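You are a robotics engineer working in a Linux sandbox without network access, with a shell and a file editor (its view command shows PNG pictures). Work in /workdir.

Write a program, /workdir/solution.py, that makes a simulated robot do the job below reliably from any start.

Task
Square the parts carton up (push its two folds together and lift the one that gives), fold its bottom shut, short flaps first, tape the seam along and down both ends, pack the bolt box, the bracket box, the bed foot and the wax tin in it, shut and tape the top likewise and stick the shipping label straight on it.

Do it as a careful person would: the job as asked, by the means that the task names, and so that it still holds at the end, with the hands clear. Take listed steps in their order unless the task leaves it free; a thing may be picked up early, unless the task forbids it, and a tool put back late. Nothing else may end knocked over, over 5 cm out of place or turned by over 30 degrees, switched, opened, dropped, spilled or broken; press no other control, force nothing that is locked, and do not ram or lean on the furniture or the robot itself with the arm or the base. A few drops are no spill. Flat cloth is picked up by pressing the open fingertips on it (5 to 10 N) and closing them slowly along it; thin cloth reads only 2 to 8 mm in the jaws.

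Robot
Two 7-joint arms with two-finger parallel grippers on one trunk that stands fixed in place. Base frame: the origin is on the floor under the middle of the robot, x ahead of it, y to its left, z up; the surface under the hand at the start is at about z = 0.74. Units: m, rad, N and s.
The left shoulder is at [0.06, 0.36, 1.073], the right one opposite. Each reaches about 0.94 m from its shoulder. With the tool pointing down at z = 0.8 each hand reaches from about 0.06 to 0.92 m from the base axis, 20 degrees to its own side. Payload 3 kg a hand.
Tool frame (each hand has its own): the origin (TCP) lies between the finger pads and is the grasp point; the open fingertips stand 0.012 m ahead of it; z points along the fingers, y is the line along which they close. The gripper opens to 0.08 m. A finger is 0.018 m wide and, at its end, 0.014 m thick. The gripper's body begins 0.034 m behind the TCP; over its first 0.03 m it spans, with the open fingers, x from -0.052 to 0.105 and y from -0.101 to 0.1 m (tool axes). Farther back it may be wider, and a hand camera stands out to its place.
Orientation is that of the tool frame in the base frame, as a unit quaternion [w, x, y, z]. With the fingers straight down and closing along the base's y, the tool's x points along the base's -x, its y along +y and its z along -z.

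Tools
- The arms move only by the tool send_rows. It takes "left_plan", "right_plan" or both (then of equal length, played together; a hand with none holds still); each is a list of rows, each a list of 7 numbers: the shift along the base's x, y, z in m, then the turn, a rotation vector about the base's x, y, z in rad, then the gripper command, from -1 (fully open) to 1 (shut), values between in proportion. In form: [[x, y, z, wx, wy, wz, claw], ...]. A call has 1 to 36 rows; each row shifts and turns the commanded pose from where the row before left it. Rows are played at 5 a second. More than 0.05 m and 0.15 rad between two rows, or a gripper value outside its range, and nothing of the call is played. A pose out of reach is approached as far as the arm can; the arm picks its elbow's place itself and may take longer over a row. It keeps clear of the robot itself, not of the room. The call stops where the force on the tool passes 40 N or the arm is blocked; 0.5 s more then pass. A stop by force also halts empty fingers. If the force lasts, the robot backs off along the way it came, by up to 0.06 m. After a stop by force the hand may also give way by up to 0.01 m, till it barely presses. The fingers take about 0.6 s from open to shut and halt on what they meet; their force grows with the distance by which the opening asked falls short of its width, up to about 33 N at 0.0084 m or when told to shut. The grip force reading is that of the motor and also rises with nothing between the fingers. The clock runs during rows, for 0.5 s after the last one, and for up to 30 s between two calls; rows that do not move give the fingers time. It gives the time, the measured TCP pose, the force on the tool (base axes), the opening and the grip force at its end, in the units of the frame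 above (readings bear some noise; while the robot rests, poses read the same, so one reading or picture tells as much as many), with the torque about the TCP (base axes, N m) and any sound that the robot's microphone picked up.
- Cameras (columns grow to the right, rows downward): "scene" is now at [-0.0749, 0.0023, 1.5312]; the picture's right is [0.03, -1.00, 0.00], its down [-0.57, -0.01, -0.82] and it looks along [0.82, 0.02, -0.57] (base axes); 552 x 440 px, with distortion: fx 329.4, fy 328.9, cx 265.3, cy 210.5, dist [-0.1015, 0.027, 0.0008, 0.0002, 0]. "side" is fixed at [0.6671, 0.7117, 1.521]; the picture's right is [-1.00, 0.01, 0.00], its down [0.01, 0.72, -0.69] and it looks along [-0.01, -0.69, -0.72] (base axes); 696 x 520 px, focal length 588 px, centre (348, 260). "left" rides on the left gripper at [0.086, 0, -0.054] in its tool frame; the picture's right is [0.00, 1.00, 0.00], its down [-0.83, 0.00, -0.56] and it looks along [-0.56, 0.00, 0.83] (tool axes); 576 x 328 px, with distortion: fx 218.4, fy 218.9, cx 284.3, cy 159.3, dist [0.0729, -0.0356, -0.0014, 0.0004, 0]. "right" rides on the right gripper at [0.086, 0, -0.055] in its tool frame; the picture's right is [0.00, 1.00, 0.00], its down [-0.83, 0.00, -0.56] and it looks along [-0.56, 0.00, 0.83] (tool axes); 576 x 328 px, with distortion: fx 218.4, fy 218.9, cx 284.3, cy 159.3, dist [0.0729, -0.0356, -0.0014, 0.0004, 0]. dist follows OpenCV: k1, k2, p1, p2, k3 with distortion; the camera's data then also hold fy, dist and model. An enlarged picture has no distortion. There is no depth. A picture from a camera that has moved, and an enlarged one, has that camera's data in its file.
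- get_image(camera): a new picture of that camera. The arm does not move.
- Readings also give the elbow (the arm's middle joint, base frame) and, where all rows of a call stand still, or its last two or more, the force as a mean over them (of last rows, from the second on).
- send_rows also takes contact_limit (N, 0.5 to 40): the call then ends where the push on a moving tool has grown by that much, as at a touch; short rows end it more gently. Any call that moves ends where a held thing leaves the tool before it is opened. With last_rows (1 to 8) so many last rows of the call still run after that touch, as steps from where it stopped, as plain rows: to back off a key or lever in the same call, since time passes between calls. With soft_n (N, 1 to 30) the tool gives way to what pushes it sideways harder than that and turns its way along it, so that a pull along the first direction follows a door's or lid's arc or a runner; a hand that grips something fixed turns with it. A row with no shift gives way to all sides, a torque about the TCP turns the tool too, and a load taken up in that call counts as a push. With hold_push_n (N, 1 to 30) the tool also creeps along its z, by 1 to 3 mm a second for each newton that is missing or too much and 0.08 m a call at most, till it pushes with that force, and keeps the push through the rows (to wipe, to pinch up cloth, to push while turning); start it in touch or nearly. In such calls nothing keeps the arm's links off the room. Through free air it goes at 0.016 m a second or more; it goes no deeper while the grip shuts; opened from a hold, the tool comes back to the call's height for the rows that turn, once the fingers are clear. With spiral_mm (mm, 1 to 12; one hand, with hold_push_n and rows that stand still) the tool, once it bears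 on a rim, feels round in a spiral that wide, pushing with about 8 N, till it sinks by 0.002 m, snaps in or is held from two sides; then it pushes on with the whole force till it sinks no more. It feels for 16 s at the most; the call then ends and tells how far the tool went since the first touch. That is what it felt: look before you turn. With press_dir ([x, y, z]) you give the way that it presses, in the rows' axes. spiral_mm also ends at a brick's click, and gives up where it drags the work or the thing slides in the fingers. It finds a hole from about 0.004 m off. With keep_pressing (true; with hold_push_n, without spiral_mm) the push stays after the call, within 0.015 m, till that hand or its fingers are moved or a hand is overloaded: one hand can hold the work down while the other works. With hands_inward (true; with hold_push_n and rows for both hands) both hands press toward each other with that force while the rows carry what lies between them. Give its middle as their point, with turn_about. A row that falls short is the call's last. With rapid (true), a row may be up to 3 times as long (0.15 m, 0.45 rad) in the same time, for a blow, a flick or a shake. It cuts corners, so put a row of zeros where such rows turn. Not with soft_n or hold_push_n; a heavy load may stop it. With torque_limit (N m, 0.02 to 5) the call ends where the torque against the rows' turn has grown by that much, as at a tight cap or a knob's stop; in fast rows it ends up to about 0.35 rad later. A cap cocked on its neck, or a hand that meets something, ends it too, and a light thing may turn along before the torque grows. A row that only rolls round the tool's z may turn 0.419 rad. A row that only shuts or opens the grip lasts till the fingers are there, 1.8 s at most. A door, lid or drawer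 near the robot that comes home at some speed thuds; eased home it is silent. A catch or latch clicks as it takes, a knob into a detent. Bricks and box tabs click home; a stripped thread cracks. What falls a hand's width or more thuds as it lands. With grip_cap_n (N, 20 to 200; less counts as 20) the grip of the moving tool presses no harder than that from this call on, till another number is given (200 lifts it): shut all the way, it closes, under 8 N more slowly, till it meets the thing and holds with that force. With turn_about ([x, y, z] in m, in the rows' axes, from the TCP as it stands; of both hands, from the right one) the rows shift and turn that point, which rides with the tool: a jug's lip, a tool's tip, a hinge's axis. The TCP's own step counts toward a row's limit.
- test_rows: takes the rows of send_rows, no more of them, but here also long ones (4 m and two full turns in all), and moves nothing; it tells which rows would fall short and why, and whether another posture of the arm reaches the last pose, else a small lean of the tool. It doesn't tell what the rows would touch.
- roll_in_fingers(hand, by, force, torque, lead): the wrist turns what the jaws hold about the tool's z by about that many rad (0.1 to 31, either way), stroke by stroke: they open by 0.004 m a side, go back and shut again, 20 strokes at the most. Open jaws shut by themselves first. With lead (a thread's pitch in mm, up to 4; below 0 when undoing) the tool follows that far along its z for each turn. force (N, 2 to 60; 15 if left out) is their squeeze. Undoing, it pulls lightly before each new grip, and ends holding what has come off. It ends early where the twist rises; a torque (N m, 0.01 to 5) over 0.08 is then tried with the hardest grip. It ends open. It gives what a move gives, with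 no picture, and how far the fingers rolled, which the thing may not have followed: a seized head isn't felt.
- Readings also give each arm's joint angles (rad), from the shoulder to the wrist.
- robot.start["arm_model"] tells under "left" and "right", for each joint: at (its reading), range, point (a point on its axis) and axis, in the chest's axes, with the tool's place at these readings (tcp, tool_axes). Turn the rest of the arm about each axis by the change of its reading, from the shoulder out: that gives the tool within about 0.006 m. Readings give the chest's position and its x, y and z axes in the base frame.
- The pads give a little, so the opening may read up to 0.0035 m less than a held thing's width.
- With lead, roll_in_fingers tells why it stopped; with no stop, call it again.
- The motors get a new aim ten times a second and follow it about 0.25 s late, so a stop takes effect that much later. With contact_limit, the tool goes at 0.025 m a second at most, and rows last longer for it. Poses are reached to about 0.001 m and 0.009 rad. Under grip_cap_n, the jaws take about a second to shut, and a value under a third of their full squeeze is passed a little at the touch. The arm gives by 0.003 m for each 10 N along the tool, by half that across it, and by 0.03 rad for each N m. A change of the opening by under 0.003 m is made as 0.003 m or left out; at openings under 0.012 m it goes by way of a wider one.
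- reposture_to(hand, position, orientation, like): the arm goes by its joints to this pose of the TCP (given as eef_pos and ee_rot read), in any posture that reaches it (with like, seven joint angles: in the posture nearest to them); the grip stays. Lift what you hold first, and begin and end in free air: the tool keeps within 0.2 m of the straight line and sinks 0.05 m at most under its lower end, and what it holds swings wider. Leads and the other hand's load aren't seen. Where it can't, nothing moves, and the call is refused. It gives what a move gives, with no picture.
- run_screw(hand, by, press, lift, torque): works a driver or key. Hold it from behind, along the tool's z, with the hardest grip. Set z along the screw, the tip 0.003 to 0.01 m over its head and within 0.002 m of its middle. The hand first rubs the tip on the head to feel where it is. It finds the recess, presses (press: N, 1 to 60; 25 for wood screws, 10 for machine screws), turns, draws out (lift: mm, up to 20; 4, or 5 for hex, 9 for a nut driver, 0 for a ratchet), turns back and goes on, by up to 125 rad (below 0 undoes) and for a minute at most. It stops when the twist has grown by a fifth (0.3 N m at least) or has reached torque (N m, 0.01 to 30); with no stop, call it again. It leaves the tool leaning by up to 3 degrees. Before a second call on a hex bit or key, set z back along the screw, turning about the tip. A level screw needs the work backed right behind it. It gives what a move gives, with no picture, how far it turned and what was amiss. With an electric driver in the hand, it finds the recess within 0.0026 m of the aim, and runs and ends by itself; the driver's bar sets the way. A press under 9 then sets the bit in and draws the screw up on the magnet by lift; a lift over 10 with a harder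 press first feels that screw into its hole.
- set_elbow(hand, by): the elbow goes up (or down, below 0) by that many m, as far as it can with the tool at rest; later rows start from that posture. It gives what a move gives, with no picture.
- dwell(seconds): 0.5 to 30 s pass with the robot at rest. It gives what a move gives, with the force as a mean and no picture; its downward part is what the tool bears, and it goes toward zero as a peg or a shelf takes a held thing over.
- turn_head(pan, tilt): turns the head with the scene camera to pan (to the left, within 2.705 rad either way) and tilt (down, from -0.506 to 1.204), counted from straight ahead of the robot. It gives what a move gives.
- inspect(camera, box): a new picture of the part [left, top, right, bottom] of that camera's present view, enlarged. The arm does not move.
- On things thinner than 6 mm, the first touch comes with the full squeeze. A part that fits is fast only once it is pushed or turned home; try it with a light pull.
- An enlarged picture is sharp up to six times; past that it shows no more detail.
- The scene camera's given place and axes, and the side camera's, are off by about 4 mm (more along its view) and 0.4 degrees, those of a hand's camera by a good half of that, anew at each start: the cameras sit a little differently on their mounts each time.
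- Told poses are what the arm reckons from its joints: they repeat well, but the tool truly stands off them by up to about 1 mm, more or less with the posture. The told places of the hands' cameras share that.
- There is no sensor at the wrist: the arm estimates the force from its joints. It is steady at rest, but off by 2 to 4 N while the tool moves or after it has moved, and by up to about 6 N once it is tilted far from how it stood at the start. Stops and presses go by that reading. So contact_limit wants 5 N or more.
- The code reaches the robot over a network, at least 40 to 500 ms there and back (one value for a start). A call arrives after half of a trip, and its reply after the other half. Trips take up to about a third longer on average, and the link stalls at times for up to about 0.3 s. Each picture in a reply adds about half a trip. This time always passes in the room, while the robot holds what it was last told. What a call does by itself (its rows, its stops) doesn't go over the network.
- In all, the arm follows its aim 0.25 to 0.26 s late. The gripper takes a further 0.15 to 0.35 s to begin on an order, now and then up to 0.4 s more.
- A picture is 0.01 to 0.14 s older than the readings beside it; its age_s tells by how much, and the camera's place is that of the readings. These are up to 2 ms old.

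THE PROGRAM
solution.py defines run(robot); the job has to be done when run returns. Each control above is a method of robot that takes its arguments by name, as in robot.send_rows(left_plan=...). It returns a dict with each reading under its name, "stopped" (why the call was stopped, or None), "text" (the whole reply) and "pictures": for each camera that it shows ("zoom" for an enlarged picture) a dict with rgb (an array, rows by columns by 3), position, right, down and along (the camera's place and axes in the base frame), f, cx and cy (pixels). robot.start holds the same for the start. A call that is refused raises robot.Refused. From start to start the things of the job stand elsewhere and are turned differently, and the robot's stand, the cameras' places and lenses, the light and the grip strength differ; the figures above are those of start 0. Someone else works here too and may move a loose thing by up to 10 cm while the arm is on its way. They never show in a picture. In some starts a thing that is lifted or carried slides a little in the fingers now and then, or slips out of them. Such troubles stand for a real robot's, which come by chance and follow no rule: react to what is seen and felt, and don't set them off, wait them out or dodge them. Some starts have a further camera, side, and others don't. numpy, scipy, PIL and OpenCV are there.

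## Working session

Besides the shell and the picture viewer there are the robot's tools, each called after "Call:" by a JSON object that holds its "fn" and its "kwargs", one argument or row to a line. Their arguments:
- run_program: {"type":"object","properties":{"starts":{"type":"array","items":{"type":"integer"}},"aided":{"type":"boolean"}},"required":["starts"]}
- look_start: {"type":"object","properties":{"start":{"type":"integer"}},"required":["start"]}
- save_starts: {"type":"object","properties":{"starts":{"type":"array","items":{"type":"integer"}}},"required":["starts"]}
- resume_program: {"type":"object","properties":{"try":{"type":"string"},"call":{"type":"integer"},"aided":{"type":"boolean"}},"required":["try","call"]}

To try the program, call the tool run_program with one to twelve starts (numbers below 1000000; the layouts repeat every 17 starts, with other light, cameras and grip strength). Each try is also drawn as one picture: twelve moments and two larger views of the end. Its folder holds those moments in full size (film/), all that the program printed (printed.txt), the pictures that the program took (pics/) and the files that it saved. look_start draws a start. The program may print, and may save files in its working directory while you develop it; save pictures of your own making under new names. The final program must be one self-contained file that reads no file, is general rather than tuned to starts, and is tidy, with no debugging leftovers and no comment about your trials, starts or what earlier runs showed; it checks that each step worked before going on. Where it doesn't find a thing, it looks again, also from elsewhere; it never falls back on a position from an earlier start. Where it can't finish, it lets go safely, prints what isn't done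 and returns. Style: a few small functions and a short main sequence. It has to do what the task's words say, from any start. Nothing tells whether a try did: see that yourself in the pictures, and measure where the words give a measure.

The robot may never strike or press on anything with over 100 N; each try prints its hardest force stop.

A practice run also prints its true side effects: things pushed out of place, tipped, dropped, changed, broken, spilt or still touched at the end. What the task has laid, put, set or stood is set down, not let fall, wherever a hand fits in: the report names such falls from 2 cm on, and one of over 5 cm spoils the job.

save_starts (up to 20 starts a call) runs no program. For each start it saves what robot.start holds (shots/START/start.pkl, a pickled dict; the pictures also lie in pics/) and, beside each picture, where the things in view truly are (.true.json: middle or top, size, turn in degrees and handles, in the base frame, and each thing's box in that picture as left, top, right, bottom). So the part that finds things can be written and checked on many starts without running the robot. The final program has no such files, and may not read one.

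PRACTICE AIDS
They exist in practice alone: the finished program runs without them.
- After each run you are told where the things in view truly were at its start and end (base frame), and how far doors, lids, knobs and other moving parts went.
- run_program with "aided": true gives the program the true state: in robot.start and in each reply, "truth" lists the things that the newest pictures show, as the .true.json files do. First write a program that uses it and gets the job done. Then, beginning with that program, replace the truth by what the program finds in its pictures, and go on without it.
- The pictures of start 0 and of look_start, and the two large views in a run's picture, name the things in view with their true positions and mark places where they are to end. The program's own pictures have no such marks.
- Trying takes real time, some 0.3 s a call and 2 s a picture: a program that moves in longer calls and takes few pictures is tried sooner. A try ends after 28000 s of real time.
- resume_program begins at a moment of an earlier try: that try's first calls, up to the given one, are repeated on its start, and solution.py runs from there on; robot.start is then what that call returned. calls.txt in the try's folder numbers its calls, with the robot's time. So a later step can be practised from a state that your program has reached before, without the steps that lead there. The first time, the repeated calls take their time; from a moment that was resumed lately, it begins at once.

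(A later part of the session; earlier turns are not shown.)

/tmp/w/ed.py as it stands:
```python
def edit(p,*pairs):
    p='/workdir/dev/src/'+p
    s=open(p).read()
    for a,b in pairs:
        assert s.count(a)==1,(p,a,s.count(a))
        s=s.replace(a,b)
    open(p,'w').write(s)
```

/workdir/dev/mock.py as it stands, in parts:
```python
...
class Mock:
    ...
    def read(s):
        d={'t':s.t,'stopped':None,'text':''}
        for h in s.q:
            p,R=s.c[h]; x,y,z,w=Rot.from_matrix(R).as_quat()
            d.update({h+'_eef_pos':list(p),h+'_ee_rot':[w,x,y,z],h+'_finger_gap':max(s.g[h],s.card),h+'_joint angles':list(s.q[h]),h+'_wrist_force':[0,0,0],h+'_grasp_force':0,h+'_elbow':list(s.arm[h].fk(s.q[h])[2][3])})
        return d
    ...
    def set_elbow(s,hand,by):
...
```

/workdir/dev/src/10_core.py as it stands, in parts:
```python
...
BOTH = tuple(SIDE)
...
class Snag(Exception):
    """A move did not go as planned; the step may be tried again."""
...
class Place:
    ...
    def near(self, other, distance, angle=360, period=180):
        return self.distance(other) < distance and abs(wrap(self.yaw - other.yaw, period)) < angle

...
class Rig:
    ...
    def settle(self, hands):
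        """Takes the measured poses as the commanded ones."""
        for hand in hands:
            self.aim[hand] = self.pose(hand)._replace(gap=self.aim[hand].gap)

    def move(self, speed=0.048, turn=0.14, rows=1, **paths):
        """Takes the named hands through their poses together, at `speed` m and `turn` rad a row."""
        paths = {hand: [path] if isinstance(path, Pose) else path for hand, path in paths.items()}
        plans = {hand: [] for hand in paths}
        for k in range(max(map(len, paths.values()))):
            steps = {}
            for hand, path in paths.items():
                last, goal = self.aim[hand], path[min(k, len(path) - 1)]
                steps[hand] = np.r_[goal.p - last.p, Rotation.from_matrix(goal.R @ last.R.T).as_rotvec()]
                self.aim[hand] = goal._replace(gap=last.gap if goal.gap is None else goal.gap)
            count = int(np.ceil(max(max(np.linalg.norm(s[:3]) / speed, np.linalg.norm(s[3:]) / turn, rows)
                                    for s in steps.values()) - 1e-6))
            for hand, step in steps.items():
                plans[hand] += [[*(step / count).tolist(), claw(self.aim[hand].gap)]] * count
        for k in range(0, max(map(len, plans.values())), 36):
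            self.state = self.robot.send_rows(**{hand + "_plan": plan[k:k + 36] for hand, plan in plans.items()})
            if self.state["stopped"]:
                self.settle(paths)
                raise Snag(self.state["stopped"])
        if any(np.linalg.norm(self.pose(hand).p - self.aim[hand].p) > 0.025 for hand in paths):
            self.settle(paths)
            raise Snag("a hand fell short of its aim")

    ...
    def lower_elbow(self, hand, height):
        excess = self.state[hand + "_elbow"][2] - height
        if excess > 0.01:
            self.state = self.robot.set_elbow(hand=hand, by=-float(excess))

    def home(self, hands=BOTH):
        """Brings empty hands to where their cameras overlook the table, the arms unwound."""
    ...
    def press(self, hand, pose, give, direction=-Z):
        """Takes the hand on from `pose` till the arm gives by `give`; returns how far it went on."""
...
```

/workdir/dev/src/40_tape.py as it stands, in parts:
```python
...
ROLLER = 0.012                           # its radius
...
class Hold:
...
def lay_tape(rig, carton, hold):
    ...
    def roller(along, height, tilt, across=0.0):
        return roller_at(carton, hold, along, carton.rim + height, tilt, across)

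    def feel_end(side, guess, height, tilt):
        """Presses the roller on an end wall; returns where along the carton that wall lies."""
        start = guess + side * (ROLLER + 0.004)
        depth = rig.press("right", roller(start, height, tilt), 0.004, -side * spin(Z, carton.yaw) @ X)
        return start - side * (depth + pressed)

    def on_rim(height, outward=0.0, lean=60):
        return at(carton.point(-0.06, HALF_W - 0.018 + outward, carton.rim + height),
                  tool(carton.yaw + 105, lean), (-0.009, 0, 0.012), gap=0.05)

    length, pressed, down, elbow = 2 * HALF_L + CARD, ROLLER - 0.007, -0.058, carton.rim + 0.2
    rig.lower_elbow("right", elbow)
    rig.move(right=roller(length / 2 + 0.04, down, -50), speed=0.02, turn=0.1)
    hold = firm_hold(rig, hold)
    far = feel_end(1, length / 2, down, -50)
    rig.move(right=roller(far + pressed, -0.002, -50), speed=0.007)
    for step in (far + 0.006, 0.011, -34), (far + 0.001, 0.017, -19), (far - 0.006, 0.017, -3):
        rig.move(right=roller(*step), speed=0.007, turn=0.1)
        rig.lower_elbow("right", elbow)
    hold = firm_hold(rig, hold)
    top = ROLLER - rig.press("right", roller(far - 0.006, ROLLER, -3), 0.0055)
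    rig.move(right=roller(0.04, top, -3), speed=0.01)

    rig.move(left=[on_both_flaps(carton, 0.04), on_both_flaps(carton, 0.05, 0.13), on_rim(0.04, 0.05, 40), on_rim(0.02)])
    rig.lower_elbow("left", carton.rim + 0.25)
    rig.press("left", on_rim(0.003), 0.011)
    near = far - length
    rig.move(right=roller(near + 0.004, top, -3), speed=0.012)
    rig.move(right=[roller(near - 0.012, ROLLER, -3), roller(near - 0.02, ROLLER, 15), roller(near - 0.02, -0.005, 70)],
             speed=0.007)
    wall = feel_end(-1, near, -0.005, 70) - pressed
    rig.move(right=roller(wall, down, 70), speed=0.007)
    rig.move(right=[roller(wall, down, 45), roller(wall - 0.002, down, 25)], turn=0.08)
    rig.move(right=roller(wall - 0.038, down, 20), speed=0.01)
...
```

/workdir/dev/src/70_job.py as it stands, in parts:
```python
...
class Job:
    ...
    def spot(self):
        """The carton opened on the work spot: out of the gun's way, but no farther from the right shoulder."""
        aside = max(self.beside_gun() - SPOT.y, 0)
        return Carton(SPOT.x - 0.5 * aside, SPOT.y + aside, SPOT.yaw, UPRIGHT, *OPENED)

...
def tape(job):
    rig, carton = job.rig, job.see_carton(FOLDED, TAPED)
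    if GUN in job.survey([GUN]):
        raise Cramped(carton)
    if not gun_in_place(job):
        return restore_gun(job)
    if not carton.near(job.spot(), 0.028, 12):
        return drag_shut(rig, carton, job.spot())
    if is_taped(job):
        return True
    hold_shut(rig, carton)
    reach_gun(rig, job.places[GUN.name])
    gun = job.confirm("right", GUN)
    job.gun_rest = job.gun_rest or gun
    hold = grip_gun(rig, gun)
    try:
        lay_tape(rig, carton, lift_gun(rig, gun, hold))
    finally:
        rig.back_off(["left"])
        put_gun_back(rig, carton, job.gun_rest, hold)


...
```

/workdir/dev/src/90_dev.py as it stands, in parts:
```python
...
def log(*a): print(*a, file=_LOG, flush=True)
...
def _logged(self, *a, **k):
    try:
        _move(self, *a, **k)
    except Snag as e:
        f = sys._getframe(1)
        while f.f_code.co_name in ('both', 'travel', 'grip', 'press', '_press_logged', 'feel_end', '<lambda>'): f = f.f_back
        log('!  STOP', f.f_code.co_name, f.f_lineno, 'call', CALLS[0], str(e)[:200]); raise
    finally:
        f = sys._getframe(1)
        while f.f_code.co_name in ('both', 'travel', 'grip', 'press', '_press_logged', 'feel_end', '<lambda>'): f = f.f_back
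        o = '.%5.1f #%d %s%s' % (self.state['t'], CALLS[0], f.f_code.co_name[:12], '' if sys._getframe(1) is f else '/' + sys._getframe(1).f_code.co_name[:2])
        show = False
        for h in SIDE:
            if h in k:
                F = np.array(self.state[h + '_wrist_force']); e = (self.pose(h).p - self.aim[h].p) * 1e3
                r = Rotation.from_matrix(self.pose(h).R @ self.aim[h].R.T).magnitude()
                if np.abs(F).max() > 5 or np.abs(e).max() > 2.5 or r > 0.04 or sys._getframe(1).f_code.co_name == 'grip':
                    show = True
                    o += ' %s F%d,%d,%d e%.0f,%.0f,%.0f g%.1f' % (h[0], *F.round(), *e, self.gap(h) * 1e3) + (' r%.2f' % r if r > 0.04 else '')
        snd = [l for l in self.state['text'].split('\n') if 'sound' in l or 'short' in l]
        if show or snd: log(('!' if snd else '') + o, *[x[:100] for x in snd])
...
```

```bash
cd /workdir/dev; cat src/15_things.py src/20_vision.py
```

```text
# ---------------------------------------------------------------- the things of the job

Part = namedtuple("Part", "length width height along across round base", defaults=[0, 0, False, 0])
# A thing takes up its `parts`. It is known by its `coats`, (colours, corners) pairs of which the later cover the earlier.
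# It is looked for at its `headings`, and no farther ahead than `farthest`.
Thing = namedtuple("Thing", "name parts coats headings farthest", defaults=[[0], 1.005])


def corners(part, margin=0.0):
    """A part's corners, in the frame of its thing and with heights over the table."""
    outline = [(cos(a), sin(a)) for a in range(0, 360, 20)] if part.round else product((-1, 1), repeat=2)
    return np.array([(part.along + u * (part.length / 2 + margin), part.across + v * (part.width / 2 + margin), z)
                     for u, v in outline for z in (part.base, part.height)])


def box_around(points):
    low, high = points.min(axis=0), points.max(axis=0)
    return Part(*(high - low)[:2], high[2], *(low + high)[:2] / 2, base=low[2])


def face(length, width, height, along=0, across=0, round=False):
    return corners(Part(length, width, height, along, across, round, base=height))


PRINT = ["white", "brown", "grey", "metal"]


def small_box(name, colour, length, width, height):
    body, sticker = Part(length, width, height), face(length - 0.008, width - 0.009, height)
    return Thing(name, [body], [([colour], corners(body)), (PRINT, sticker)], range(0, 180, 30))


BOLT_BOX = small_box("bolt box", "blue", 0.085, 0.048, 0.032)
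BRACKET_BOX = small_box("bracket box", "green", 0.075, 0.052, 0.034)
BED_FOOT = Thing("bed foot", [Part(0.052, 0.052, 0.036, round=True)],
                 [(["brown"], corners(Part(0.049, 0.049, 0.035, round=True)))])
WAX_TIN = Thing("wax tin", [Part(0.053, 0.053, 0.025, round=True)], [(["red"], face(0.048, 0.048, 0.025, round=True))])
ITEMS = BOLT_BOX, BRACKET_BOX, BED_FOOT, WAX_TIN

FEEDER = Thing("shipping label", [Part(0.12, 0.118, 0.075, 0, 0.03), Part(0.07, 0.105, 0.075)],
               [(["grey", "blue"], face(0.1, 0.09, 0.075, 0, 0.025)), (["white"], face(0.068, 0.105, 0.075))],
               range(-150, -29, 30))
STUCK_LABEL = Thing("label on the carton", [], [(["white"], face(0.105, 0.068, UPRIGHT + CARD - TABLE))], range(0, 180, 30))

ROLL = Part(0.106, 0.106, 0.056, 0.035, 0.009, True, base=0.008)
HANDLE = Part(0.13, 0.022, 0.045, -0.088, -0.018, base=0.013)
HEAD = Part(0.026, 0.026, 0.056, 0.142, -0.0505, True, base=0.008)
GUN_COATS = {"roll": (["orange"], corners(ROLL)),
             "hub": (["red"], face(0.074, 0.074, 0.056, ROLL.along, ROLL.across, True)),
             "core": (["red"], face(0.074, 0.074, 0.008, ROLL.along, ROLL.across, True)),
             "head": (["brown"], np.vstack([corners(HEAD), corners(Part(0, 0, 0.056, 0.076, 0.04, base=0.008))])),
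             "handle": (["red"], corners(HANDLE)),
             "plate": (["grey", "white", "table"],
                       np.array([(-0.039, 0.022, 0), (0.062, 0.022, 0), (0.14, -0.052, 0), (-0.039, -0.035, 0)]))}


def tape_gun(turn, *showing):
    """The gun as it lies after this turn, known by the coats that then show."""
    lowest = min((solid @ turn[2]).min() for _, solid in GUN_COATS.values())
    coats = {name: (colours, solid @ turn.T - lowest * Z) for name, (colours, solid) in GUN_COATS.items()}
    return Thing("red tape gun", [box_around(coats[name][1]) for name in ("roll", "head", "handle")],
                 [coats[name] for name in showing], range(-180, 180, 15))


def tumbled(item, turn):
    """The item after this turn, known by its own colour, within which print may show."""
    solid = (corners(item.parts[0]) - item.parts[0].height / 2 * Z) @ turn.T
    middle, own = -solid[:, 2].min() * Z, item.coats[0][0]
    return Thing(item.name, [box_around(middle + solid)],
                 [(own, middle + solid), (own + PRINT, middle + 0.7 * solid)], range(0, 180, 30))


def on_edge(thing):
    return thing.parts[0].height > thing.parts[0].width


GUN = tape_gun(np.eye(3), "roll", "hub", "handle")
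GUN_ON_BACK = tape_gun(spin(X, 180), "roll", "core", "head", "handle", "plate")
GUN_ON_ROLLER = tape_gun(spin(Y, -6.5) @ spin(X, 90), "roll", "head", "handle")
GUN_ON_TREAD = tape_gun(spin(Y, -21) @ spin(X, -90), "roll", "head", "handle")
BOX_TURNS = spin(X, 180), spin(X, 90), spin(X, 90) @ spin(Z, 90)
FALLEN = {GUN.name: [GUN_ON_BACK, GUN_ON_ROLLER, GUN_ON_TREAD],
          BOLT_BOX.name: [tumbled(BOLT_BOX, turn) for turn in BOX_TURNS],
          BRACKET_BOX.name: [tumbled(BRACKET_BOX, turn) for turn in BOX_TURNS],
          WAX_TIN.name: [WAX_TIN._replace(coats=[(["metal"], face(0.05, 0.05, 0.025, round=True))], farthest=0.935)]}


def carton_solids(carton):
    """The carton as convex sets of corners."""
    if isinstance(carton, Lying):
        opening = min(carton.opening, 110)
        shear, height = 0.075 * cos(opening), 0.15 * sin(opening) + 2 * CARD
        return [np.array([(u * 0.111 + lean, v * FLAT_W, z) for u, v in product((-1, 1), repeat=2)
                          for lean, z in ((shear, 0), (-shear, height))])]
    rim, length, width = carton.rim - TABLE, HALF_L + CARD / 2, HALF_W + CARD / 2
    solids = [corners(Part(2 * length, 2 * width, rim))]
    for side in 1, -1:
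        solids.append([(u * HALF_L, side * (width - reach * sin(carton.long_flaps)), rim + reach * cos(carton.long_flaps))
                       for u, reach in product((-1, 1), (0, FLAP))])
        solids.append([(side * (length - reach * sin(carton.short_flaps)), v * (HALF_W - CARD),
                        rim - CARD + reach * cos(carton.short_flaps)) for v, reach in product((-1, 1), (0, FLAP))])
    return [np.array(solid) for solid in solids]


def as_obstacle(carton, margin=0.0):
    return carton, [box_around(corners(box_around(solid), margin)) for solid in carton_solids(carton)]


# ---------------------------------------------------------------- seeing

GRID_STEP = 0.005
GRID = np.stack(np.meshgrid(np.arange(0.45, 1.005, GRID_STEP), np.arange(-0.7, 0.7, GRID_STEP), [TABLE],
                            indexing="ij"), -1)[:, :, 0]


def ramp(value, none, full):
    return np.clip((value - none) / (full - none), 0, 1)


def colour_shares(redder, bluer, lighter):
    """How much each pixel is of each colour, given the logarithms of how it differs from the table."""
    warm = ramp(redder, 0.12, 0.22)
    shares = {"red": ramp(redder, 0.42, 0.62) * ramp(bluer, -0.3, -0.2),
              "orange": warm * ramp(bluer, -0.36, -0.46),
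              "white": ramp(lighter, -0.05, 0.2) * ramp(bluer, 0.02, 0.1) * ramp(redder, 0.35, 0.25),
              "blue": ramp(bluer - redder, 0.1, 0.25),
              "green": ramp(redder, -0.05, -0.14) * ramp(bluer, 0.05, -0.05),
              "grey": ramp(redder, 0.04, 0.09) * ramp(redder, 0.26, 0.2) * ramp(bluer, -0.14, -0.06) * ramp(lighter, -0.1, -0.3)}
    shares["table"] = np.clip(1 - warm - sum(shares.values()), 0, 1)
    shares["brown"] = np.clip(warm - shares["red"] - shares["white"], 0, 1)
    shares["metal"] = ramp(redder, 0.04, 0.08) * ramp(redder, 0.32, 0.26) * ramp(bluer, -0.08, -0.02)
    return shares


class Picture:
    """A picture from a hand's camera, without its distortion and in logarithms of its colours."""

    def __init__(self, picture):
        self.position = np.array(picture["position"])
        lens = np.array([[picture["f"], 0, picture["cx"]], [0, picture["fy"], picture["cy"]], [0, 0, 1]])
        self.matrix = lens @ [picture["right"], picture["down"], picture["along"]]
        rgb = cv2.undistort(picture["rgb"], lens, np.array(picture["dist"], float))
        self.filled = rgb.max(axis=2) > 0
        self.channels = cv2.split(np.log(cv2.GaussianBlur(rgb.astype(np.float32), (0, 0), 0.6) + 8))

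    def project(self, points):
        image = (points - self.position) @ self.matrix.T
        return image[..., :2] / np.maximum(image[..., 2:], 0.01)

    def sample(self, image, points):
        return cv2.remap(image, self.project(points).astype(np.float32), None, cv2.INTER_LINEAR)

    def near_dark_lines(self):
        """1 on thin dark lines, falling to 0 at 40 pixels from them."""
        darker = cv2.morphologyEx(self.channels[0], cv2.MORPH_BLACKHAT, np.ones((13, 13)))
        lines = cv2.erode(np.uint8(darker > 0.3), np.ones((2, 2))) & self.filled
        return cv2.GaussianBlur(ramp(cv2.distanceTransform(1 - lines, cv2.DIST_L2, 5), 40, 0), (0, 0), 2)


class View(Picture):
    """A picture of the table, sorted into colours."""

    def __init__(self, picture):
        super().__init__(picture)
        red, green, blue = self.channels
        self.colour = np.dstack([red - green, blue - green, green])
        slope = np.hypot(*np.gradient(green))
        self.edges = cv2.GaussianBlur(ramp(slope, 0.01, 0.08), (0, 0), 1.5)

        rows, columns = np.indices(green.shape)
        rays = np.dstack([columns, rows, np.ones_like(rows)]) @ np.linalg.inv(self.matrix).T
        self.ground = (self.position + rays * (TABLE - self.position[2]) / np.minimum(rays[..., 2:], -1e-3))[..., :2]
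        fingers = (rows > picture["cy"] + 0.27 * picture["f"]) & (np.abs(columns - picture["cx"]) > 0.3 * picture["f"])
        usable = ~fingers & self.filled & (np.abs(self.ground - [0.85, 0]) < [0.45, 0.8]).all(axis=2)

        greenish = usable & (red - green < 0.04) & (blue - green < -0.08)
        if greenish.mean() < 0.02:
            raise Snag("the table is out of sight")
        self.colour -= np.median(self.colour[greenish], axis=0)
        self.shares = colour_shares(*cv2.split(self.colour))

        bare = usable & (self.shares["table"] > 0.9) & (self.colour[..., 2] > -0.6)
        self.outline = cv2.convexHull(cv2.findNonZero(cv2.erode(bare.astype(np.uint8), np.ones((7, 7)))))[:, 0]
        self.whole = np.ones_like(green)
        self.known = usable * cv2.fillConvexPoly(np.zeros_like(green), self.outline, 1)

    def paint(self, place, coats):
        """Fills the outline of each (corners, image) pair from its image; gives the patch and where it lies."""
        turn, origin, size = spin(Z, place.yaw).T, place.point(), self.known.shape[::-1]
        hulls = [cv2.convexHull((16 * self.project(origin + solid @ turn)).astype(np.int32))[:, 0] for solid, _ in coats]
        pixels = np.clip(np.vstack(hulls) // 16, 0, np.subtract(size, 2))
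        (left, top), (right, bottom) = pixels.min(axis=0), pixels.max(axis=0) + 2
        window = np.s_[top:bottom, left:right]
        patch = np.zeros_like(self.known[window])
        for hull, (_, image) in zip(hulls, coats):
            mask = cv2.fillConvexPoly(np.zeros(patch.shape, np.uint8), hull - 16 * np.int32([left, top]), 1, shift=4)
            cv2.copyTo(image[window], mask, patch)
        return patch, window

    def total(self, place, coats):
        return float(self.paint(place, coats)[0].sum())

    def along_edge(self, place, start, end):
        """The length, in pixels, over which an edge shows on this line."""
        points = place.points(np.linspace(start, end, 25)[None])
        return float(self.sample(self.edges, points)[0, 1:] @ np.linalg.norm(np.diff(self.project(points[0]), axis=0), axis=1))

    def evidence(self, colours, known):
        """For a thing of these colours: 1 where they show, -1 on the bare table, a little against on other things."""
        own = np.minimum(sum(self.shares[name] for name in colours), 1)
        return known * (1.3 * own - 0.7 * self.shares["table"] - 0.3)

    def likely_places(self, thing, known):
        """The few places at which all of the thing's colours show, with bare table around them."""
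        main = box_around(thing.coats[0][1])
        points, radius = GRID + main.height * Z, main.width / 2
        likely = np.minimum(disc_mean(self.sample(self.shares["table"], points), 3 * radius), 0.4)
        likely *= GRID[..., 0] < thing.farthest
        for colours, _ in thing.coats[:2]:
            likely *= disc_mean(self.sample(known * sum(self.shares[name] for name in colours), points), 1.2 * radius)
        peaks, least = [], 0.2 * likely.max()
        while len(peaks) < 3 and likely.max() > max(least, 1e-3):
            peaks.append(GRID.reshape(-1, 3)[likely.argmax()])
            likely[np.linalg.norm(GRID - peaks[-1], axis=2) < 3 * radius] = 0
        return [[Place(*Place(x, y, yaw).point(-main.along, -main.across)[:2], yaw) for yaw in thing.headings]
                for x, y, _ in peaks]

    def scoring(self, thing, known):
        """A function that sums up the evidence for the thing being at a place."""
        return partial(self.total, coats=[(solid, self.evidence(colours, known)) for colours, solid in thing.coats])

    def fit(self, thing, known, starts, expected):
        """The best place for the thing near these starts, and how well its `expected` pixels match: 1 at the most."""
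        score = self.scoring(thing, known)
        _, rough = max((climb(score, start, dict(x=0.008, y=0.008), 1) for start in starts), key=itemgetter(0))
        top, best = climb(score, rough, dict(x=0.006, y=0.006, yaw=6 * (len(thing.headings) > 1)))
        return best, top / max(self.total(best, [(solid, expected) for _, solid in thing.coats]), 50)

    def apart_from(self, others):
        """The known part of the picture without the `others`, which are (place, solids) pairs."""
        known = self.known.copy()
        for place, solids in others:
            patch, window = self.paint(place, [(solid, self.whole) for solid in solids])
            known[window] *= 1 - patch
        return cv2.erode(known, np.ones((5, 5)))

    def search(self, thing, known):
        """Fits the thing wherever it may be."""
        for starts in self.likely_places(thing, known):
            place, match = self.fit(thing, known, starts, self.whole)
            table, around = (self.total(place, [(corners(part, 0.015), image) for part in thing.parts]
                                        + [(corners(part), 0 * image) for part in thing.parts])
                             for image in (known * self.shares["table"], known))
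            if place.point(thing.parts[0].along, thing.parts[0].across)[0] < thing.farthest:
                in_view = self.sample(self.whole, place.points(thing.coats[0][1])[None]).mean()
                yield place, in_view * match * min(table / (0.7 * around + 30), 1) ** 2


def climb(score, start, steps, rounds=4):
    """Changes the fields named in `steps`, by ever smaller steps, while the score rises."""
    best, top = start, score(start)
    for scale in 0.5 ** np.arange(rounds):
        before = -np.inf
        while top > before:
            before = top
            for (field, step), sign in product(steps.items(), (scale, -scale)):
                trial = replace(best, **{field: getattr(best, field) + sign * step})
                if (value := score(trial)) > top:
                    best, top = trial, value
    return top, best


def disc_mean(image, radius):
    reach = round(radius / GRID_STEP)
    disc = cv2.getStructuringElement(cv2.MORPH_ELLIPSE, (2 * reach + 1,) * 2).astype(np.float32)
    return cv2.filter2D(image, -1, disc / disc.sum(), borderType=cv2.BORDER_CONSTANT)


class Scene:
    """Finds things by fitting their silhouettes to the colours in some views."""

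    def __init__(self, pictures, earlier_views=()):
        self.views = [*earlier_views, *map(View, pictures)]

    def inside_table(self, points):
        outline = cv2.convexHull(np.float32([view.ground[row, column] for view in self.views for column, row in view.outline]))
        return np.array([cv2.pointPolygonTest(outline, point[:2], True) for point in points])

    def carton(self, shapes):
        """The carton, in the one of these shapes that fits best; flaps that are not shut may stand at any angle."""
        evidence = [view.evidence(["brown"], view.known) for view in self.views]

        def covered(carton, images=evidence):
            solids = carton_solids(carton)
            return sum(view.total(carton, [(solid, image) for solid in solids]) for view, image in zip(self.views, images))

        def score(carton):
            flaps = carton_solids(carton)[1:]
            return covered(carton) + 4 * sum(view.along_edge(carton, *flap[1::2]) for flap in flaps for view in self.views)

        brown = sum(view.sample(image, GRID) for view, image in zip(self.views, evidence))
        x, y, _ = GRID.reshape(-1, 3)[disc_mean(brown, 0.12).argmax()]
        fits = []
        for shape in shapes:
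            _, centred = climb(covered, replace(shape, x=x, y=y), dict(x=0.02, y=0.02), 1)
            _, rough = max((climb(covered, replace(centred, yaw=yaw), dict(x=0.016, y=0.016, yaw=8), 3)
                            for yaw in range(0, 180, 30)), key=itemgetter(0))
            bends = (dict(opening=8) if isinstance(shape, Lying) else
                     dict(long_flaps=16, short_flaps=16) if shape.long_flaps < 90 else {})
            fits.append(climb(score, rough, dict(x=0.006, y=0.006, yaw=3, **bends)))
        _, best = max(fits, key=itemgetter(0))
        if covered(best) > 0.6 * covered(best, [view.known for view in self.views]) > 2000:
            return best.facing(90 if isinstance(best, Lying) else SPOT.yaw)

    def thing(self, ways, others):
        """In which of these ways a thing lies, as all views have it, and where, as the nearer camera sees it."""
        views, found = [(view, view.apart_from(others)) for view in self.views], []
        for way in ways:
            fits = [(match - 0.5 * abs(place.y - view.position[1]), place)
                    for view, known in views for place, match in view.search(way, known) if match > 0.35]
            if fits:
                _, place = max(fits, key=itemgetter(0))
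                evidence = sum(view.scoring(way, known)(place) for view, known in views)
                found.append((evidence * (1.25 if way is ways[0] else 1), way, place))
        return max(found, key=itemgetter(0))[1:] if found else None

    def thing_near(self, thing, place):
        place, match = max((view.fit(thing, view.known, [place], 0.8 * view.known + 0.2) for view in self.views), key=itemgetter(1))
        return place if match > 0.35 else None

    def yellowing(self, carton, along, down=0.0):
        """How much yellower than the card on both sides the seam is there, or the end wall `down` from it."""
        points = np.array([[carton.point(along, across + offset, carton.rim + CARD - down) for offset in (-0.008, 0, 0.008)]
                           for across in (-0.055, 0, 0.055)])
        view = min(self.views, key=lambda view: np.linalg.norm(view.position - points[1, 1]))
        left, middle, right = np.median(view.sample(view.colour, points)[..., 1], axis=1)
        return min(left, right) - middle

    def seam(self, carton):
        return [self.yellowing(carton, along) for along in np.linspace(-0.09, 0.09, 10)]

    def tape_along(self, carton):
        return min(self.seam(carton)) > 0.12

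    def tape_down_ends(self, carton):
        return all(self.yellowing(carton, side * (HALF_L + CARD / 2), down) > 0.12
                   for side, down in product((1, -1), (0.025, 0.04)))

    def contents(self, carton):
        """The colours, in each view, of the part of the carton in which the items are stacked."""
        points = np.array([[carton.point(along, across, TABLE + 0.04) for along in np.linspace(-0.03, 0.03, 13)]
                           for across in np.linspace(-0.07, 0.07, 29)])
        return np.array([view.sample(view.colour, points) for view in self.views])
```

```bash
cd /workdir/dev; cat src/55_fallen.py src/60_label.py; sed -n 120,174p src/90_dev.py; cat t0.py
```

```text
# ---------------------------------------------------------------- things that have fallen

HANDLE_END = -0.138                      # held here, the gun swings down between the fingers
HANGING = 0.292                          # how far it then hangs down


def plan_fingertip(ways, place, parts, obstacles):
    """The hand and its poses for the best of these (points, cost) ways, whose first two points lie clear of the thing."""
    options = []
    for (points, cost), hand, yaw, lean in product(ways, SIDE, range(0, 360, 20), range(-60, 61, 15)):
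        path = [at(point, tool(yaw, lean), (-0.009 * np.sign(lean), 0, 0.012), SHUT) for point in points]
        room = room_at(hand, path[1], [*obstacles, (place, parts)])
        if room > 0:
            room = min(room, *(room_at(hand, pose, obstacles) for pose in path))
        if room > 0:
            options.append((min(room, 0.012) + 0.1 * room - 0.00004 * abs(lean) - cost, hand, path))
    if not options:
        raise Cramped(place)
    return max(options, key=itemgetter(0))[1:]


def tip_over(rig, lie, place, obstacles):
    """Pushes over a thing that stands on edge, to a side on which it has room to land."""
    part, ways = lie.parts[0], []
    for side in 1, -1:
        landing = [each._replace(width=each.height, across=part.across + side * (part.width + each.height) / 2)
                   for each in lie.parts]
        points = outline(place, landing)
        if distances(points, obstacles).min() > 0.005:
            push = 0.75 * part.height
            arc = [(-part.width * cos(a) + push * sin(a) - 0.012, part.width * sin(a) + push * cos(a))
                   for a in (0, 20, 40, 58)]
            path = [(arc[0][0] - 0.017, part.height + 0.035), (arc[0][0] - 0.017, push), *arc, (arc[-1][0], push + 0.07)]
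            ways.append(([place.point(0.7 * part.along, part.across + side * (part.width / 2 + across), TABLE + height)
                          for across, height in path], 0.05 * abs(points[:, 0].mean() - 0.76)))
    hand, path = plan_fingertip(ways, place, lie.parts, obstacles)
    rig.travel(1.05, **{hand: path[0]})
    rig.move(speed=0.012, **{hand: path[1:]})


def upper_spots(lie):
    """Points on top of a flat-lying thing on which a fingertip can press, its middle first."""
    main, handle = lie.parts[0], lie.parts[-1]
    if lie.name == GUN.name:
        spots = [*corners(main._replace(round=True), -0.012)[1::6],
                 *((along, handle.across, handle.height) for along in (-0.06, -0.13))]
    else:
        spots = corners(main, -0.007)[1::2]
    return np.array([(main.along, main.across, main.height), *spots])


def drag(rig, lie, place, goal, obstacles):
    """Presses on a flat-lying thing, as near to its middle as a hand gets, and draws it to `goal`."""
    spots = place.points(upper_spots(lie))
    ways = [([spot + 0.04 * Z, spot + 0.016 * Z, spot, spot + share * (goal.point() - place.point())],
             0.15 * np.linalg.norm(spot - spots[0]) - 0.01 * share) for spot, share in product(spots, (1, 0.4))]
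    hand, (above, _, touch, end) = plan_fingertip(ways, place, lie.parts, obstacles)
    rig.travel(1.05, **{hand: above})
    rig.set_down([hand], touch.p[2] - 0.01)
    rig.press(hand, rig.aim[hand], 0.005)
    rig.move(speed=0.012, **{hand: [shifted(rig.aim[hand], end.p - touch.p + up * Z) for up in (0, 0.05)]})


def laying_down(rest, flip):
    """Poses that swing the hanging gun's head forward, and bring its handle back and down."""
    return [Pose(rest.point(HANDLE_END + 0.26 * (1 - sin(a)), HANDLE.across, TABLE + 0.029 * sin(a) + HANGING * cos(a)),
                 spin(Z, rest.yaw) @ spin(Y, a / 4 - 45) @ tool(flip)) for a in range(10, 91, 10)]


def plan_hanging(lie, gun, obstacles):
    """The room for the right hand at the end of the handle, the hand's pose there and its turn against the gun."""
    options = []
    for flip, lean in product((0, 180), range(-30, 31, 15)):
        pick = Pose(gun.point(HANDLE_END, lie.parts[2].across, TABLE + 0.029), tool(gun.yaw + flip, lean))
        room = room_at("right", pick, [*obstacles, (gun, lie.parts[:2])])
        options.append((min(room, 0.015) - 0.00005 * abs(lean), pick, flip + 180 * (lie is GUN_ON_BACK)))
    return max(options, key=itemgetter(0))


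def within_reach(lie, gun, obstacles):
    """The place nearby to which the gun is best drawn, for the right hand to get at the end of its handle."""
    def clearance(place):
        return min(distances(outline(place, lie.parts), obstacles).min(), 0.01)

    def merit(goal):
        return plan_hanging(lie, goal, obstacles)[0] + clearance(goal) - 0.02 * goal.distance(gun)

    goals = [Place(gun.x + x, gun.y + y, gun.yaw) for x, y in product(np.arange(-0.3, 0.11, 0.03), np.arange(-0.18, 0.13, 0.03))]
    best = max((goal for goal in goals if goal.x > min(0.64, gun.x - 0.001)
                and all(clearance(gun.toward(goal, share)) > 0 for share in (0.25, 0.5, 0.75, 1))), key=merit, default=gun)
    if merit(best) < min(merit(gun) + 0.04, 0.007):
        raise Cramped(gun)
    return best


def hang_and_lay(rig, pick, path):
    """Lifts the gun by the end of its handle till it hangs, and lays it down along `path`."""
    rig.move(right=[shifted(pick, 0.03 * Z), pick], speed=0.015)
    grip_handle(rig)
    rig.move(right=shifted(pick, 0.2 * Z), speed=0.02)
    rig.travel(TABLE + HANGING + 0.06, right=path[0])
    rig.move(right=path, speed=0.02)
    rig.grip("right", 0.06)
    rig.move(right=shifted(path[-1], 0.06 * Z), speed=0.02)


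# ---------------------------------------------------------------- the label

LABEL_ACROSS = -0.034                    # beside the seam, on the near flap
LABEL_POSTURE = [-0.9, 1.1, 1.2, 1.9, -1.9, 0.7, -0.3]


def on_label(label, back=0.0, up=0.0, gap=None):
    """The left hand at the end of the label that overhangs its feeder."""
    return at(label.point(0, -0.053, TABLE + 0.077 + up), tool(label.yaw, 0, 52), (0, 0, back), gap)


def reach_label(rig, label):
    rig.reposture("left", on_label(label, 0.035, 0.13), LABEL_POSTURE)
    rig.move(left=on_label(label, 0.035, gap=0.048))


def label_edges(margin):
    """Points along the label's free end and its two sides, `margin` outside them."""
    u, v = 0.034 + margin, 0.0525 + margin
    return np.array([np.linspace((*start, 0.075), (*end, 0.075), 12) for start, end in
                     (((-0.03, -v), (0.03, -v)), ((-u, -0.048), (-u, 0.04)), ((u, -0.048), (u, 0.04)))])


def see_label(rig, label):
    """Fits the label's edges from close by; the two nearer ones stand out against the dark feeder and the table."""
    picture = Picture(*rig.pictures(["left"]))
    white = np.min(picture.channels, axis=0)

    def contrasts(place):
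        inner, outer = (np.array([picture.sample(white, place.points(label_edges(side * margin)))
                                  for margin in (0.0007, 0.002)]) for side in (-1, 1))
        return np.clip(inner - outer, -0.3, 0.6).mean(axis=(0, 2))

    def score(place):
        return contrasts(place).sum()

    starts = [Place(label.x + x, label.y + y, label.yaw) for x, y in product(np.arange(-0.018, 0.02, 0.003), repeat=2)]
    _, best = max((climb(score, start, dict(x=0.002, y=0.002, yaw=2)) for start in sorted(starts, key=score)[-4:]),
                  key=itemgetter(0))
    if contrasts(best)[:2].min() < 0.36 or not best.near(label, 0.025, 15):
        raise Snag("the label is no longer there")
    return best


def take_label(rig, label):
    rig.move(left=on_label(label), speed=0.012)
    rig.grip("left", SHUT)
    rig.move(left=[on_label(label, up=0.05), on_label(label, 0.015, 0.11)], speed=0.008)


def over_carton(carton, along, height):
    """The left hand holding the label steeply, to lay it down toward the far end."""
    return Pose(carton.point(along, LABEL_ACROSS, carton.rim + CARD + height), tool(carton.yaw - 90, 0, 30))


def on_stuck_label(carton, along, across, height):
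    return at(carton.point(along, LABEL_ACROSS + across, carton.rim + CARD + height),
              tool(carton.yaw + 135, -60), (0.009, 0, 0.012), SHUT)


def dab(rig, carton, points):
    """Presses the right fingertips on (along, across) points of the label, and stays on the last."""
    for point in points:
        above = on_stuck_label(carton, *point, 0.012)
        rig.move(right=[shifted(rig.aim["right"], max(above.p[2] - rig.aim["right"].p[2], 0) * Z), above], speed=0.02)
        rig.press("right", on_stuck_label(carton, *point, 0), 0.006)


def stick_label(rig, carton):
    """Lays the label on; the right hand holds it down while it is peeled off the left finger."""
    rig.travel(0.99, left=over_carton(carton, 0, 0.125), right=on_stuck_label(carton, 0.08, -0.06, 0.032))
    rig.move(left=[over_carton(carton, -0.008, 0.07), over_carton(carton, -0.026, 0.048),
                   over_carton(carton, -0.0335, 0.033)], speed=0.007)
    dab(rig, carton, [(0.035, -0.018), (0.008, -0.018)])
    rig.grip("left", 0.015)
    rig.move(left=[over_carton(carton, -0.06, 0.045), over_carton(carton, -0.09, 0.07)], speed=0.007)
    rig.move(left=over_carton(carton, -0.14, 0.17), right=shifted(rig.aim["right"], 0.018 * Z))


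def rub_label(rig, carton):
    rig.travel(0.9, right=on_stuck_label(carton, 0, 0, 0.03))
    dab(rig, carton, [(0, 0), (-0.025, 0), (-0.042, 0), (0.04, 0.01)])
    rig.move(right=on_stuck_label(carton, 0.04, 0.01, 0.04), speed=0.02)
def see_hold(rig, start, **k):
    h = _see_hold(rig, start, **k); log('   hold al%.1f ac%.1f up%.1f sag%.1f' % (1e3 * h.along, 1e3 * h.across, 1e3 * h.up, h.sag), true_hold(rig), 'gap %.1f m%.2f' % (1e3 * rig.gap('right'), TOP[0])); return h
_lay = lay_tape
def lay_tape(rig, carton, hold):
    _lay(rig, carton, hold)
_press = Rig.press
def _press_logged(self, hand, pose, give, *a):
    d = _press(self, hand, pose, give, *a)
    if a: log('   felt wall %.1f' % (1e3 * d - 11))
    return d
Rig.press = _press_logged
_stick = stick_label
def stick_label(rig, carton):
    rig.pictures(['left']); _stick(rig, carton)
def project(P, pts):
    d = np.asarray(pts, float) - P['position']
    z = d @ P['along']; x = d @ P['right'] / z; y = d @ P['down'] / z
    if P.get('dist') is not None:
        k1, k2, p1, p2, k3 = P['dist']; r2 = x * x + y * y; s = 1 + k1 * r2 + k2 * r2 * r2 + k3 * r2 ** 3
        x, y = x * s + 2 * p1 * x * y + p2 * (r2 + 2 * x * x), y * s + p1 * (r2 + 2 * y * y) + 2 * p2 * x * y
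    return np.stack([P['cx'] + P['f'] * x, P['cy'] + P.get('fy', P['f']) * y], -1)
STEP = ['']
_complete = complete
def complete(job, step):
    STEP[0] = getattr(step, '__name__', None) or 'pack' + step.keywords['item'].name[:3].strip()
    def logged(job):
        try: return step(job)
        except (Snag, job.rig.robot.Refused) as e: log('!  SNAG', type(e).__name__, str(e)[:200]); raise
    _complete(job, logged)
_move_item = move_item
def move_item(job, item, g, *a):
    lean = [np.degrees(np.arcsin(p.R[2, 0])) for p in (g.pick, g.put)]
    log('   grasp %s %s y%d>%d d%d>%d roll%d r%d to %s' % (item.name, g.hand[0], wrist_yaw(g.hand, g.pick.R), wrist_yaw(g.hand, g.put.R), *np.round(lean), np.degrees(np.arcsin(g.pick.R[2, 1])), 1e3 * g.room, g.put.p))
    _move_item(job, item, g, *a)
class Counted:
    def __init__(s, robot): s._r = robot; s.start = robot.start; s.Refused = robot.Refused
    def __getattr__(s, name):
        def call(**k):
            CALLS[0] += 1; return getattr(s._r, name)(**k)
        return call
def prepare(job): pass
def finish(job): pass
def run(robot):
    robot = Counted(robot)
    if 'left_eef_pos' not in robot.start: robot.start = robot.dwell(seconds=0.5)
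    job = Job(robot); rig = job.rig
    for h in SIDE:
        rig.aim[h] = rig.aim[h]._replace(gap=SHUT if rig.state[h + '_grasp_force'] > 10 else min(rig.gap(h), OPEN))
    try:
        prepare(job)
        for _, step in STEPS[FIRST:LAST]: complete(job, step)
        finish(job); log('DONE t=%.0f' % rig.state['t'])
    except Exception as e:
        import traceback; tb = traceback.extract_tb(e.__traceback__)
        log('! EXC', repr(e)[:200], [(f.name, f.lineno) for f in tb][1:])
```

```bash
cd /workdir/dev/src; cp -r /workdir/dev/src /workdir/dev/src_064; cat > /tmp/w/e1.py <<'E'
exec(open('/tmp/w/ed.py').read())
edit('10_core.py',
("""            self.state = self.robot.set_elbow(hand=hand, by=-float(excess))
""","""            self.state = self.robot.set_elbow(hand=hand, by=-float(excess))
            self.settle([hand])
"""),
("""            if self.state["stopped"]:
                self.settle(paths)
""","""            if self.state["stopped"]:
                self.settle(BOTH)
"""))
E
python3 /tmp/w/e1.py; cd /workdir; grep -n -E 'lay_tape|felt|hold al' runs/064_start62/log.txt | head -40; grep -n -E 'lay_tape|felt' runs/064_start53/log.txt | head -70; ls runs/064_start62
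```

```text
55:   hold al0.3 ac2.7 up-3.3 sag0.0 true al1.8 y0.8 sag0.0 gap 21.8 m0.99
57:   hold al-0.6 ac2.7 up-3.3 sag0.2 true al2.0 y0.5 sag0.3 gap 21.8 m0.99
59:   hold al-1.9 ac2.7 up-3.3 sag1.4 true al2.2 y0.3 sag-0.1 gap 21.8 m0.97
60:.205.2 #89 lay_tape/pr r F2,-2,-4 e0,-4,1 g21.8
61:.206.3 #90 lay_tape/pr r F3,-3,-4 e0,-4,2 g21.8
62:   felt wall -3.2
63:.208.8 #91 lay_tape r F1,-2,-4 e-0,-4,0 g21.8
65:   hold al-0.7 ac2.7 up-3.3 sag0.9 true al2.6 y0.5 sag0.1 gap 21.8 m0.99
66:.225.1 #100 lay_tape/pr r F2,-2,2 e0,-5,2 g21.8
67:.226.2 #101 lay_tape/pr r F3,-4,2 e1,-6,2 g22.2
68:.227.3 #102 lay_tape/pr r F3,-3,-2 e1,-5,0 g22.2
69:.228.4 #103 lay_tape/pr r F4,-3,-3 e0,-4,-0 g22.2
70:.229.4 #104 lay_tape/pr r F4,-3,-2 e1,-5,-0 g22.2
71:.230.5 #105 lay_tape/pr r F3,-2,-3 e1,-5,-0 g22.2
72:.233.1 #106 lay_tape r F5,-4,-1 e3,-6,0 g31.2 r0.05
73:.248.6 #112 lay_tape r F0,0,-3 e-3,-3,1 g21.8
74:.259.6 #115 lay_tape/pr r F0,1,0 e-3,-2,-1 g21.8
75:.260.7 #116 lay_tape/pr r F0,2,0 e-3,-2,-1 g21.8
76:.261.8 #117 lay_tape/pr r F0,2,0 e-3,-2,-1 g21.8
77:.262.9 #118 lay_tape/pr r F0,2,0 e-3,-2,-1 g21.8
78:.264.1 #119 lay_tape/pr r F-1,2,0 e-3,-2,-1 g21.8
79:.266.2 #121 lay_tape/pr r F0,1,0 e-3,-2,-1 g21.8
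80:   felt wall 15.1
81:.273.4 #124 lay_tape r F0,0,-3 e-3,-2,-1 g21.8
84:   hold al8.4 ac2.7 up-3.3 sag-3.2 true al11.0 y-3.4 sag-3.8 gap 21.8 m0.99
61:.199.6 #87 lay_tape/pr r F0,-1,-6 e1,-3,-0 g22.0
62:.200.6 #88 lay_tape/pr r F0,-2,-6 e1,-2,0 g22.0
63:.201.7 #89 lay_tape/pr r F0,-2,-6 e2,-2,-0 g22.0
64:.203.9 #91 lay_tape/pr r F3,-4,-5 e2,-3,-0 g22.0
65:   felt wall -1.3
66:.206.4 #92 lay_tape r F3,-4,-4 e2,-3,-0 g22.0
67:.213.1 #95 lay_tape r F1,-1,-5 e1,-3,-1 g22.0
70:.222.3 #101 lay_tape/pr r F2,-3,4 e1,-3,4 g22.0
71:.223.4 #102 lay_tape/pr r F2,-3,7 e1,-3,5 g22.0
72:.225.6 #103 lay_tape r F3,-4,8 e1,-3,5 g22.0
73:.234.0 #106 lay_tape/pr l F-3,2,22 e-0,-0,8 g49.8
74:.235.1 #107 lay_tape/pr l F-4,3,28 e-0,-0,11 g49.8
75:.238.6 #108 lay_tape r F2,-4,8 e1,-3,5 g22.0
76:.248.2 #110 lay_tape r F1,-2,-3 e3,-2,0 g22.0
77:.249.2 #111 lay_tape/pr r F-1,2,-5 e0,-1,0 g22.0
78:.250.3 #112 lay_tape/pr r F-3,5,-3 e-2,0,1 g22.4
79:.251.3 #113 lay_tape/pr r F-5,7,0 e-3,1,2 g22.4
80:.252.3 #114 lay_tape/pr r F-6,7,0 e-4,2,2 g22.4
81:   felt wall 2.2
82:.257.9 #116 lay_tape r F-6,6,8 e-2,2,6 g25.1
83:.259.3 #117 lay_tape r F3,-1,-4 e3,-3,1 g22.0
110:.347.5 #155 lay_tape/pr r F2,-3,-4 e0,-3,1 g22.0
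111:.348.5 #156 lay_tape/pr r F3,-6,-3 e1,-4,1 g22.0
112:   felt wall -1.8
113:.351.0 #157 lay_tape r F2,-5,-5 e0,-3,-0 g22.0
114:.357.8 #160 lay_tape r F1,-3,-5 e-1,-2,1 g22.0
117:.366.9 #166 lay_tape/pr r F0,-3,4 e-1,-1,4 g22.0
118:.368.0 #167 lay_tape/pr r F0,-3,6 e-1,-2,5 g22.0
119:.370.2 #168 lay_tape r F2,-3,6 e-0,-1,5 g22.0
120:.378.7 #171 lay_tape/pr l F-4,2,22 e-1,-1,8 g50.5
121:.379.7 #172 lay_tape/pr l F-5,3,29 e-0,-0,11 g50.5
122:.383.2 #173 lay_tape r F1,-3,5 e-1,-1,5 g22.0
123:.395.6 #177 lay_tape/pr r F2,1,-4 e-3,1,-2 g22.0
124:.396.7 #178 lay_tape/pr r F0,3,-4 e-4,1,-1 g22.0
125:   felt wall -3.0
126:.399.1 #179 lay_tape r F0,0,-4 e-3,1,-2 g22.0
127:.402.2 #180 lay_tape r F-5,7,6 e-8,4,4 g23.2
225:.755.9 #322 lay_tape r F1,-2,-5 e1,1,-1 g22.0
228:.760.9 #326 lay_tape/pr r F5,-6,-5 e3,-1,0 g22.0
229:.761.9 #327 lay_tape/pr r F7,-7,-5 e3,-2,-1 g22.0
230:   felt wall -2.2
231:.764.4 #328 lay_tape r F3,-5,-6 e2,-1,-1 g22.4
232:.767.0 #329 lay_tape r F2,-2,-5 e2,1,-1 g22.0
235:.782.1 #338 lay_tape/pr r F2,-3,9 e1,1,5 g22.0
236:.784.3 #339 lay_tape r F2,-3,9 e2,0,6 g22.0
237:.793.8 #342 lay_tape/pr l F-3,0,19 e1,-1,8 g50.5
238:.794.8 #343 lay_tape/pr l F-5,0,27 e1,-0,11 g50.2
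239:.811.9 #350 lay_tape/pr r F-2,3,-2 e-3,3,-1 g22.0
240:   felt wall 0.4
241:.817.3 #352 lay_tape r F-8,7,8 e-6,5,3 g23.9
L01_lay_out.pkl
L02_lay_out.pkl
L03_lay_out.pkl
L04_gather.pkl
L05_gather.pkl
L06_gather.pkl
L07_square.pkl
L08_square.pkl
L09_stand.pkl
L10_shut.pkl
L11_shut.pkl
L12_tape.pkl
L13_tape.pkl
L14_tape.pkl
L15_tape.pkl
L16_tape.pkl
L17_tape.pkl
L18_tape.pkl
L19_tape.pkl
L20_tape.pkl
L21_tape.pkl
L22_tape.pkl
calls.txt
film
film.png
log.txt
pics
printed.txt
solution.py
```

```bash
cd /workdir/dev/src; cat > /tmp/w/e2.py <<'E'
exec(open('/tmp/w/ed.py').read())
edit('40_tape.py',
('''def lay_tape(rig, carton, hold):
''','''def press_roller(rig, pose, give, direction):
    depth = rig.press("right", pose, give, direction)
    if depth > 0.023:
        raise Snag("the roller does not meet the carton")
    return depth


def lay_tape(rig, carton, hold):
'''),
('''        depth = rig.press("right", roller(start, height, tilt), 0.004, -side''','''        depth = press_roller(rig, roller(start, height, tilt), 0.004, -side'''),
("(far - 0.006, 0.017, -3):","(far - 0.01, 0.017, -3):"),
('''rig.press("right", roller(far - 0.006, ROLLER, -3), 0.0055)''','''press_roller(rig, roller(far - 0.01, ROLLER, -3), 0.0055, -Z)'''),
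('''rig.press("left", on_rim(0.003), 0.011)''','''rig.press("left", on_rim(0.003), 0.01)'''),
)
edit('70_job.py',("carton.near(job.spot(), 0.028, 12):","carton.near(job.spot(), 0.028, 9):"))
edit('90_dev.py',("'feel_end', '<lambda>'): f = f.f_back\n        log(","'feel_end', 'press_roller', '<lambda>'): f = f.f_back\n        log("),
("'feel_end', '<lambda>'): f = f.f_back\n        o =","'feel_end', 'press_roller', '<lambda>'): f = f.f_back\n        o ="))
E
python3 /tmp/w/e2.py; cd /workdir; grep -h -E 'tape +x' runs/064_start*/log.txt | awk '{print $7}' | sort | uniq -c | sort -k2 | head -40; grep -c drag_shut runs/06[24]_start*/log.txt | tr '\n' ' '; awk 'length>120' dev/src/[1-8]*.py | wc -l
```

```text
      2 ya-42
      2 ya-43
      3 ya-44
      4 ya-45
      7 ya-46
      2 ya-47
      4 ya-48
      4 ya-49
      1 ya-51
      1 ya-52
      1 ya-53
      3 ya-54
      1 ya-56
      1 ya-58
      5 ya27
runs/062_start41/log.txt:0 runs/062_start42/log.txt:0 runs/062_start43/log.txt:0 runs/062_start44/log.txt:0 runs/062_start45/log.txt:0 runs/062_start46/log.txt:2 runs/062_start47/log.txt:3 runs/062_start48/log.txt:0 runs/062_start49/log.txt:0 runs/062_start50/log.txt:0 runs/062_start51/log.txt:0 runs/062_start52/log.txt:0 runs/064_start53/log.txt:0 runs/064_start54/log.txt:0 runs/064_start55/log.txt:0 runs/064_start56/log.txt:0 runs/064_start57/log.txt:0 runs/064_start58/log.txt:0 runs/064_start59/log.txt:0 runs/064_start60/log.txt:0 runs/064_start61/log.txt:0 runs/064_start62/log.txt:0 runs/064_start63/log.txt:0 runs/064_start64/log.txt:2 23
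```

```bash
cd /workdir; grep -h -A8 drag_shut runs/062_start46/log.txt runs/064_start64/log.txt | cut -c1-150 | grep -v '^\.' | head -50; awk 'length>120 {print FILENAME": "FNR": "length}' dev/src/[1-8]*.py
```

```text
!  drag_shut x0.639 y0.061 ya-46 DN lo56 sh99 sk0 x0.660 y0.040 ya-45 UP lo-65 sh-42 sk0
727.0 #349 L56 tape x0.661 y0.040 ya-46 DN lo53 sh93 sk-2
   saw DN lo56 sh97 e-1,-1,0.6
   seam -2 -3 -4 -4 -26 0 0 -1 0 0
   saw DN lo90 sh95 e-2,-1,0.0
   seam -2 -3 -4 -1 -28 0 0 0 -1 0
--
!  drag_shut x0.643 y0.036 ya-58 DN lo70 sh159 sk0 x0.660 y0.040 ya-45 UP lo-65 sh-42 sk0
527.3 #263 L34 tape x0.658 y0.046 ya-47 DN lo90 sh95 sk-2
   saw DN lo52 sh115 e0,-4,-0.6
   seam 48 52 55 56 56 51 51 50 49 46
   saw DN lo90 sh95 e-1,-4,-0.2
   seam 49 51 55 56 56 52 51 50 49 47
533.0 #266 L35 tape* x0.658 y0.046 ya-47 DN lo90 sh95 sk-2 | red tape gun 0.765,-0.269,0.769 y10 t0
   tape_down_ends 42 42 38 0 77 75 75 78
536.8 #269 L36 turn x0.658 y0.046 ya-47 DN lo90 sh95 sk-2
dev/src/15_things.py: 6: 122
dev/src/15_things.py: 45: 124
dev/src/15_things.py: 100: 122
dev/src/20_vision.py: 22: 129
dev/src/20_vision.py: 84: 121
dev/src/20_vision.py: 100: 127
dev/src/20_vision.py: 180: 127
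dev/src/20_vision.py: 189: 123
dev/src/20_vision.py: 193: 123
dev/src/20_vision.py: 222: 132
dev/src/20_vision.py: 227: 124
dev/src/30_carton.py: 25: 122
dev/src/30_carton.py: 30: 129
dev/src/30_carton.py: 94: 128
dev/src/40_tape.py: 145: 121
dev/src/55_fallen.py: 10: 122
dev/src/55_fallen.py: 35: 121
dev/src/55_fallen.py: 90: 129
dev/src/55_fallen.py: 92: 123
dev/src/70_job.py: 34: 121
dev/src/70_job.py: 135: 123
dev/src/70_job.py: 136: 128
dev/src/70_job.py: 137: 123
```

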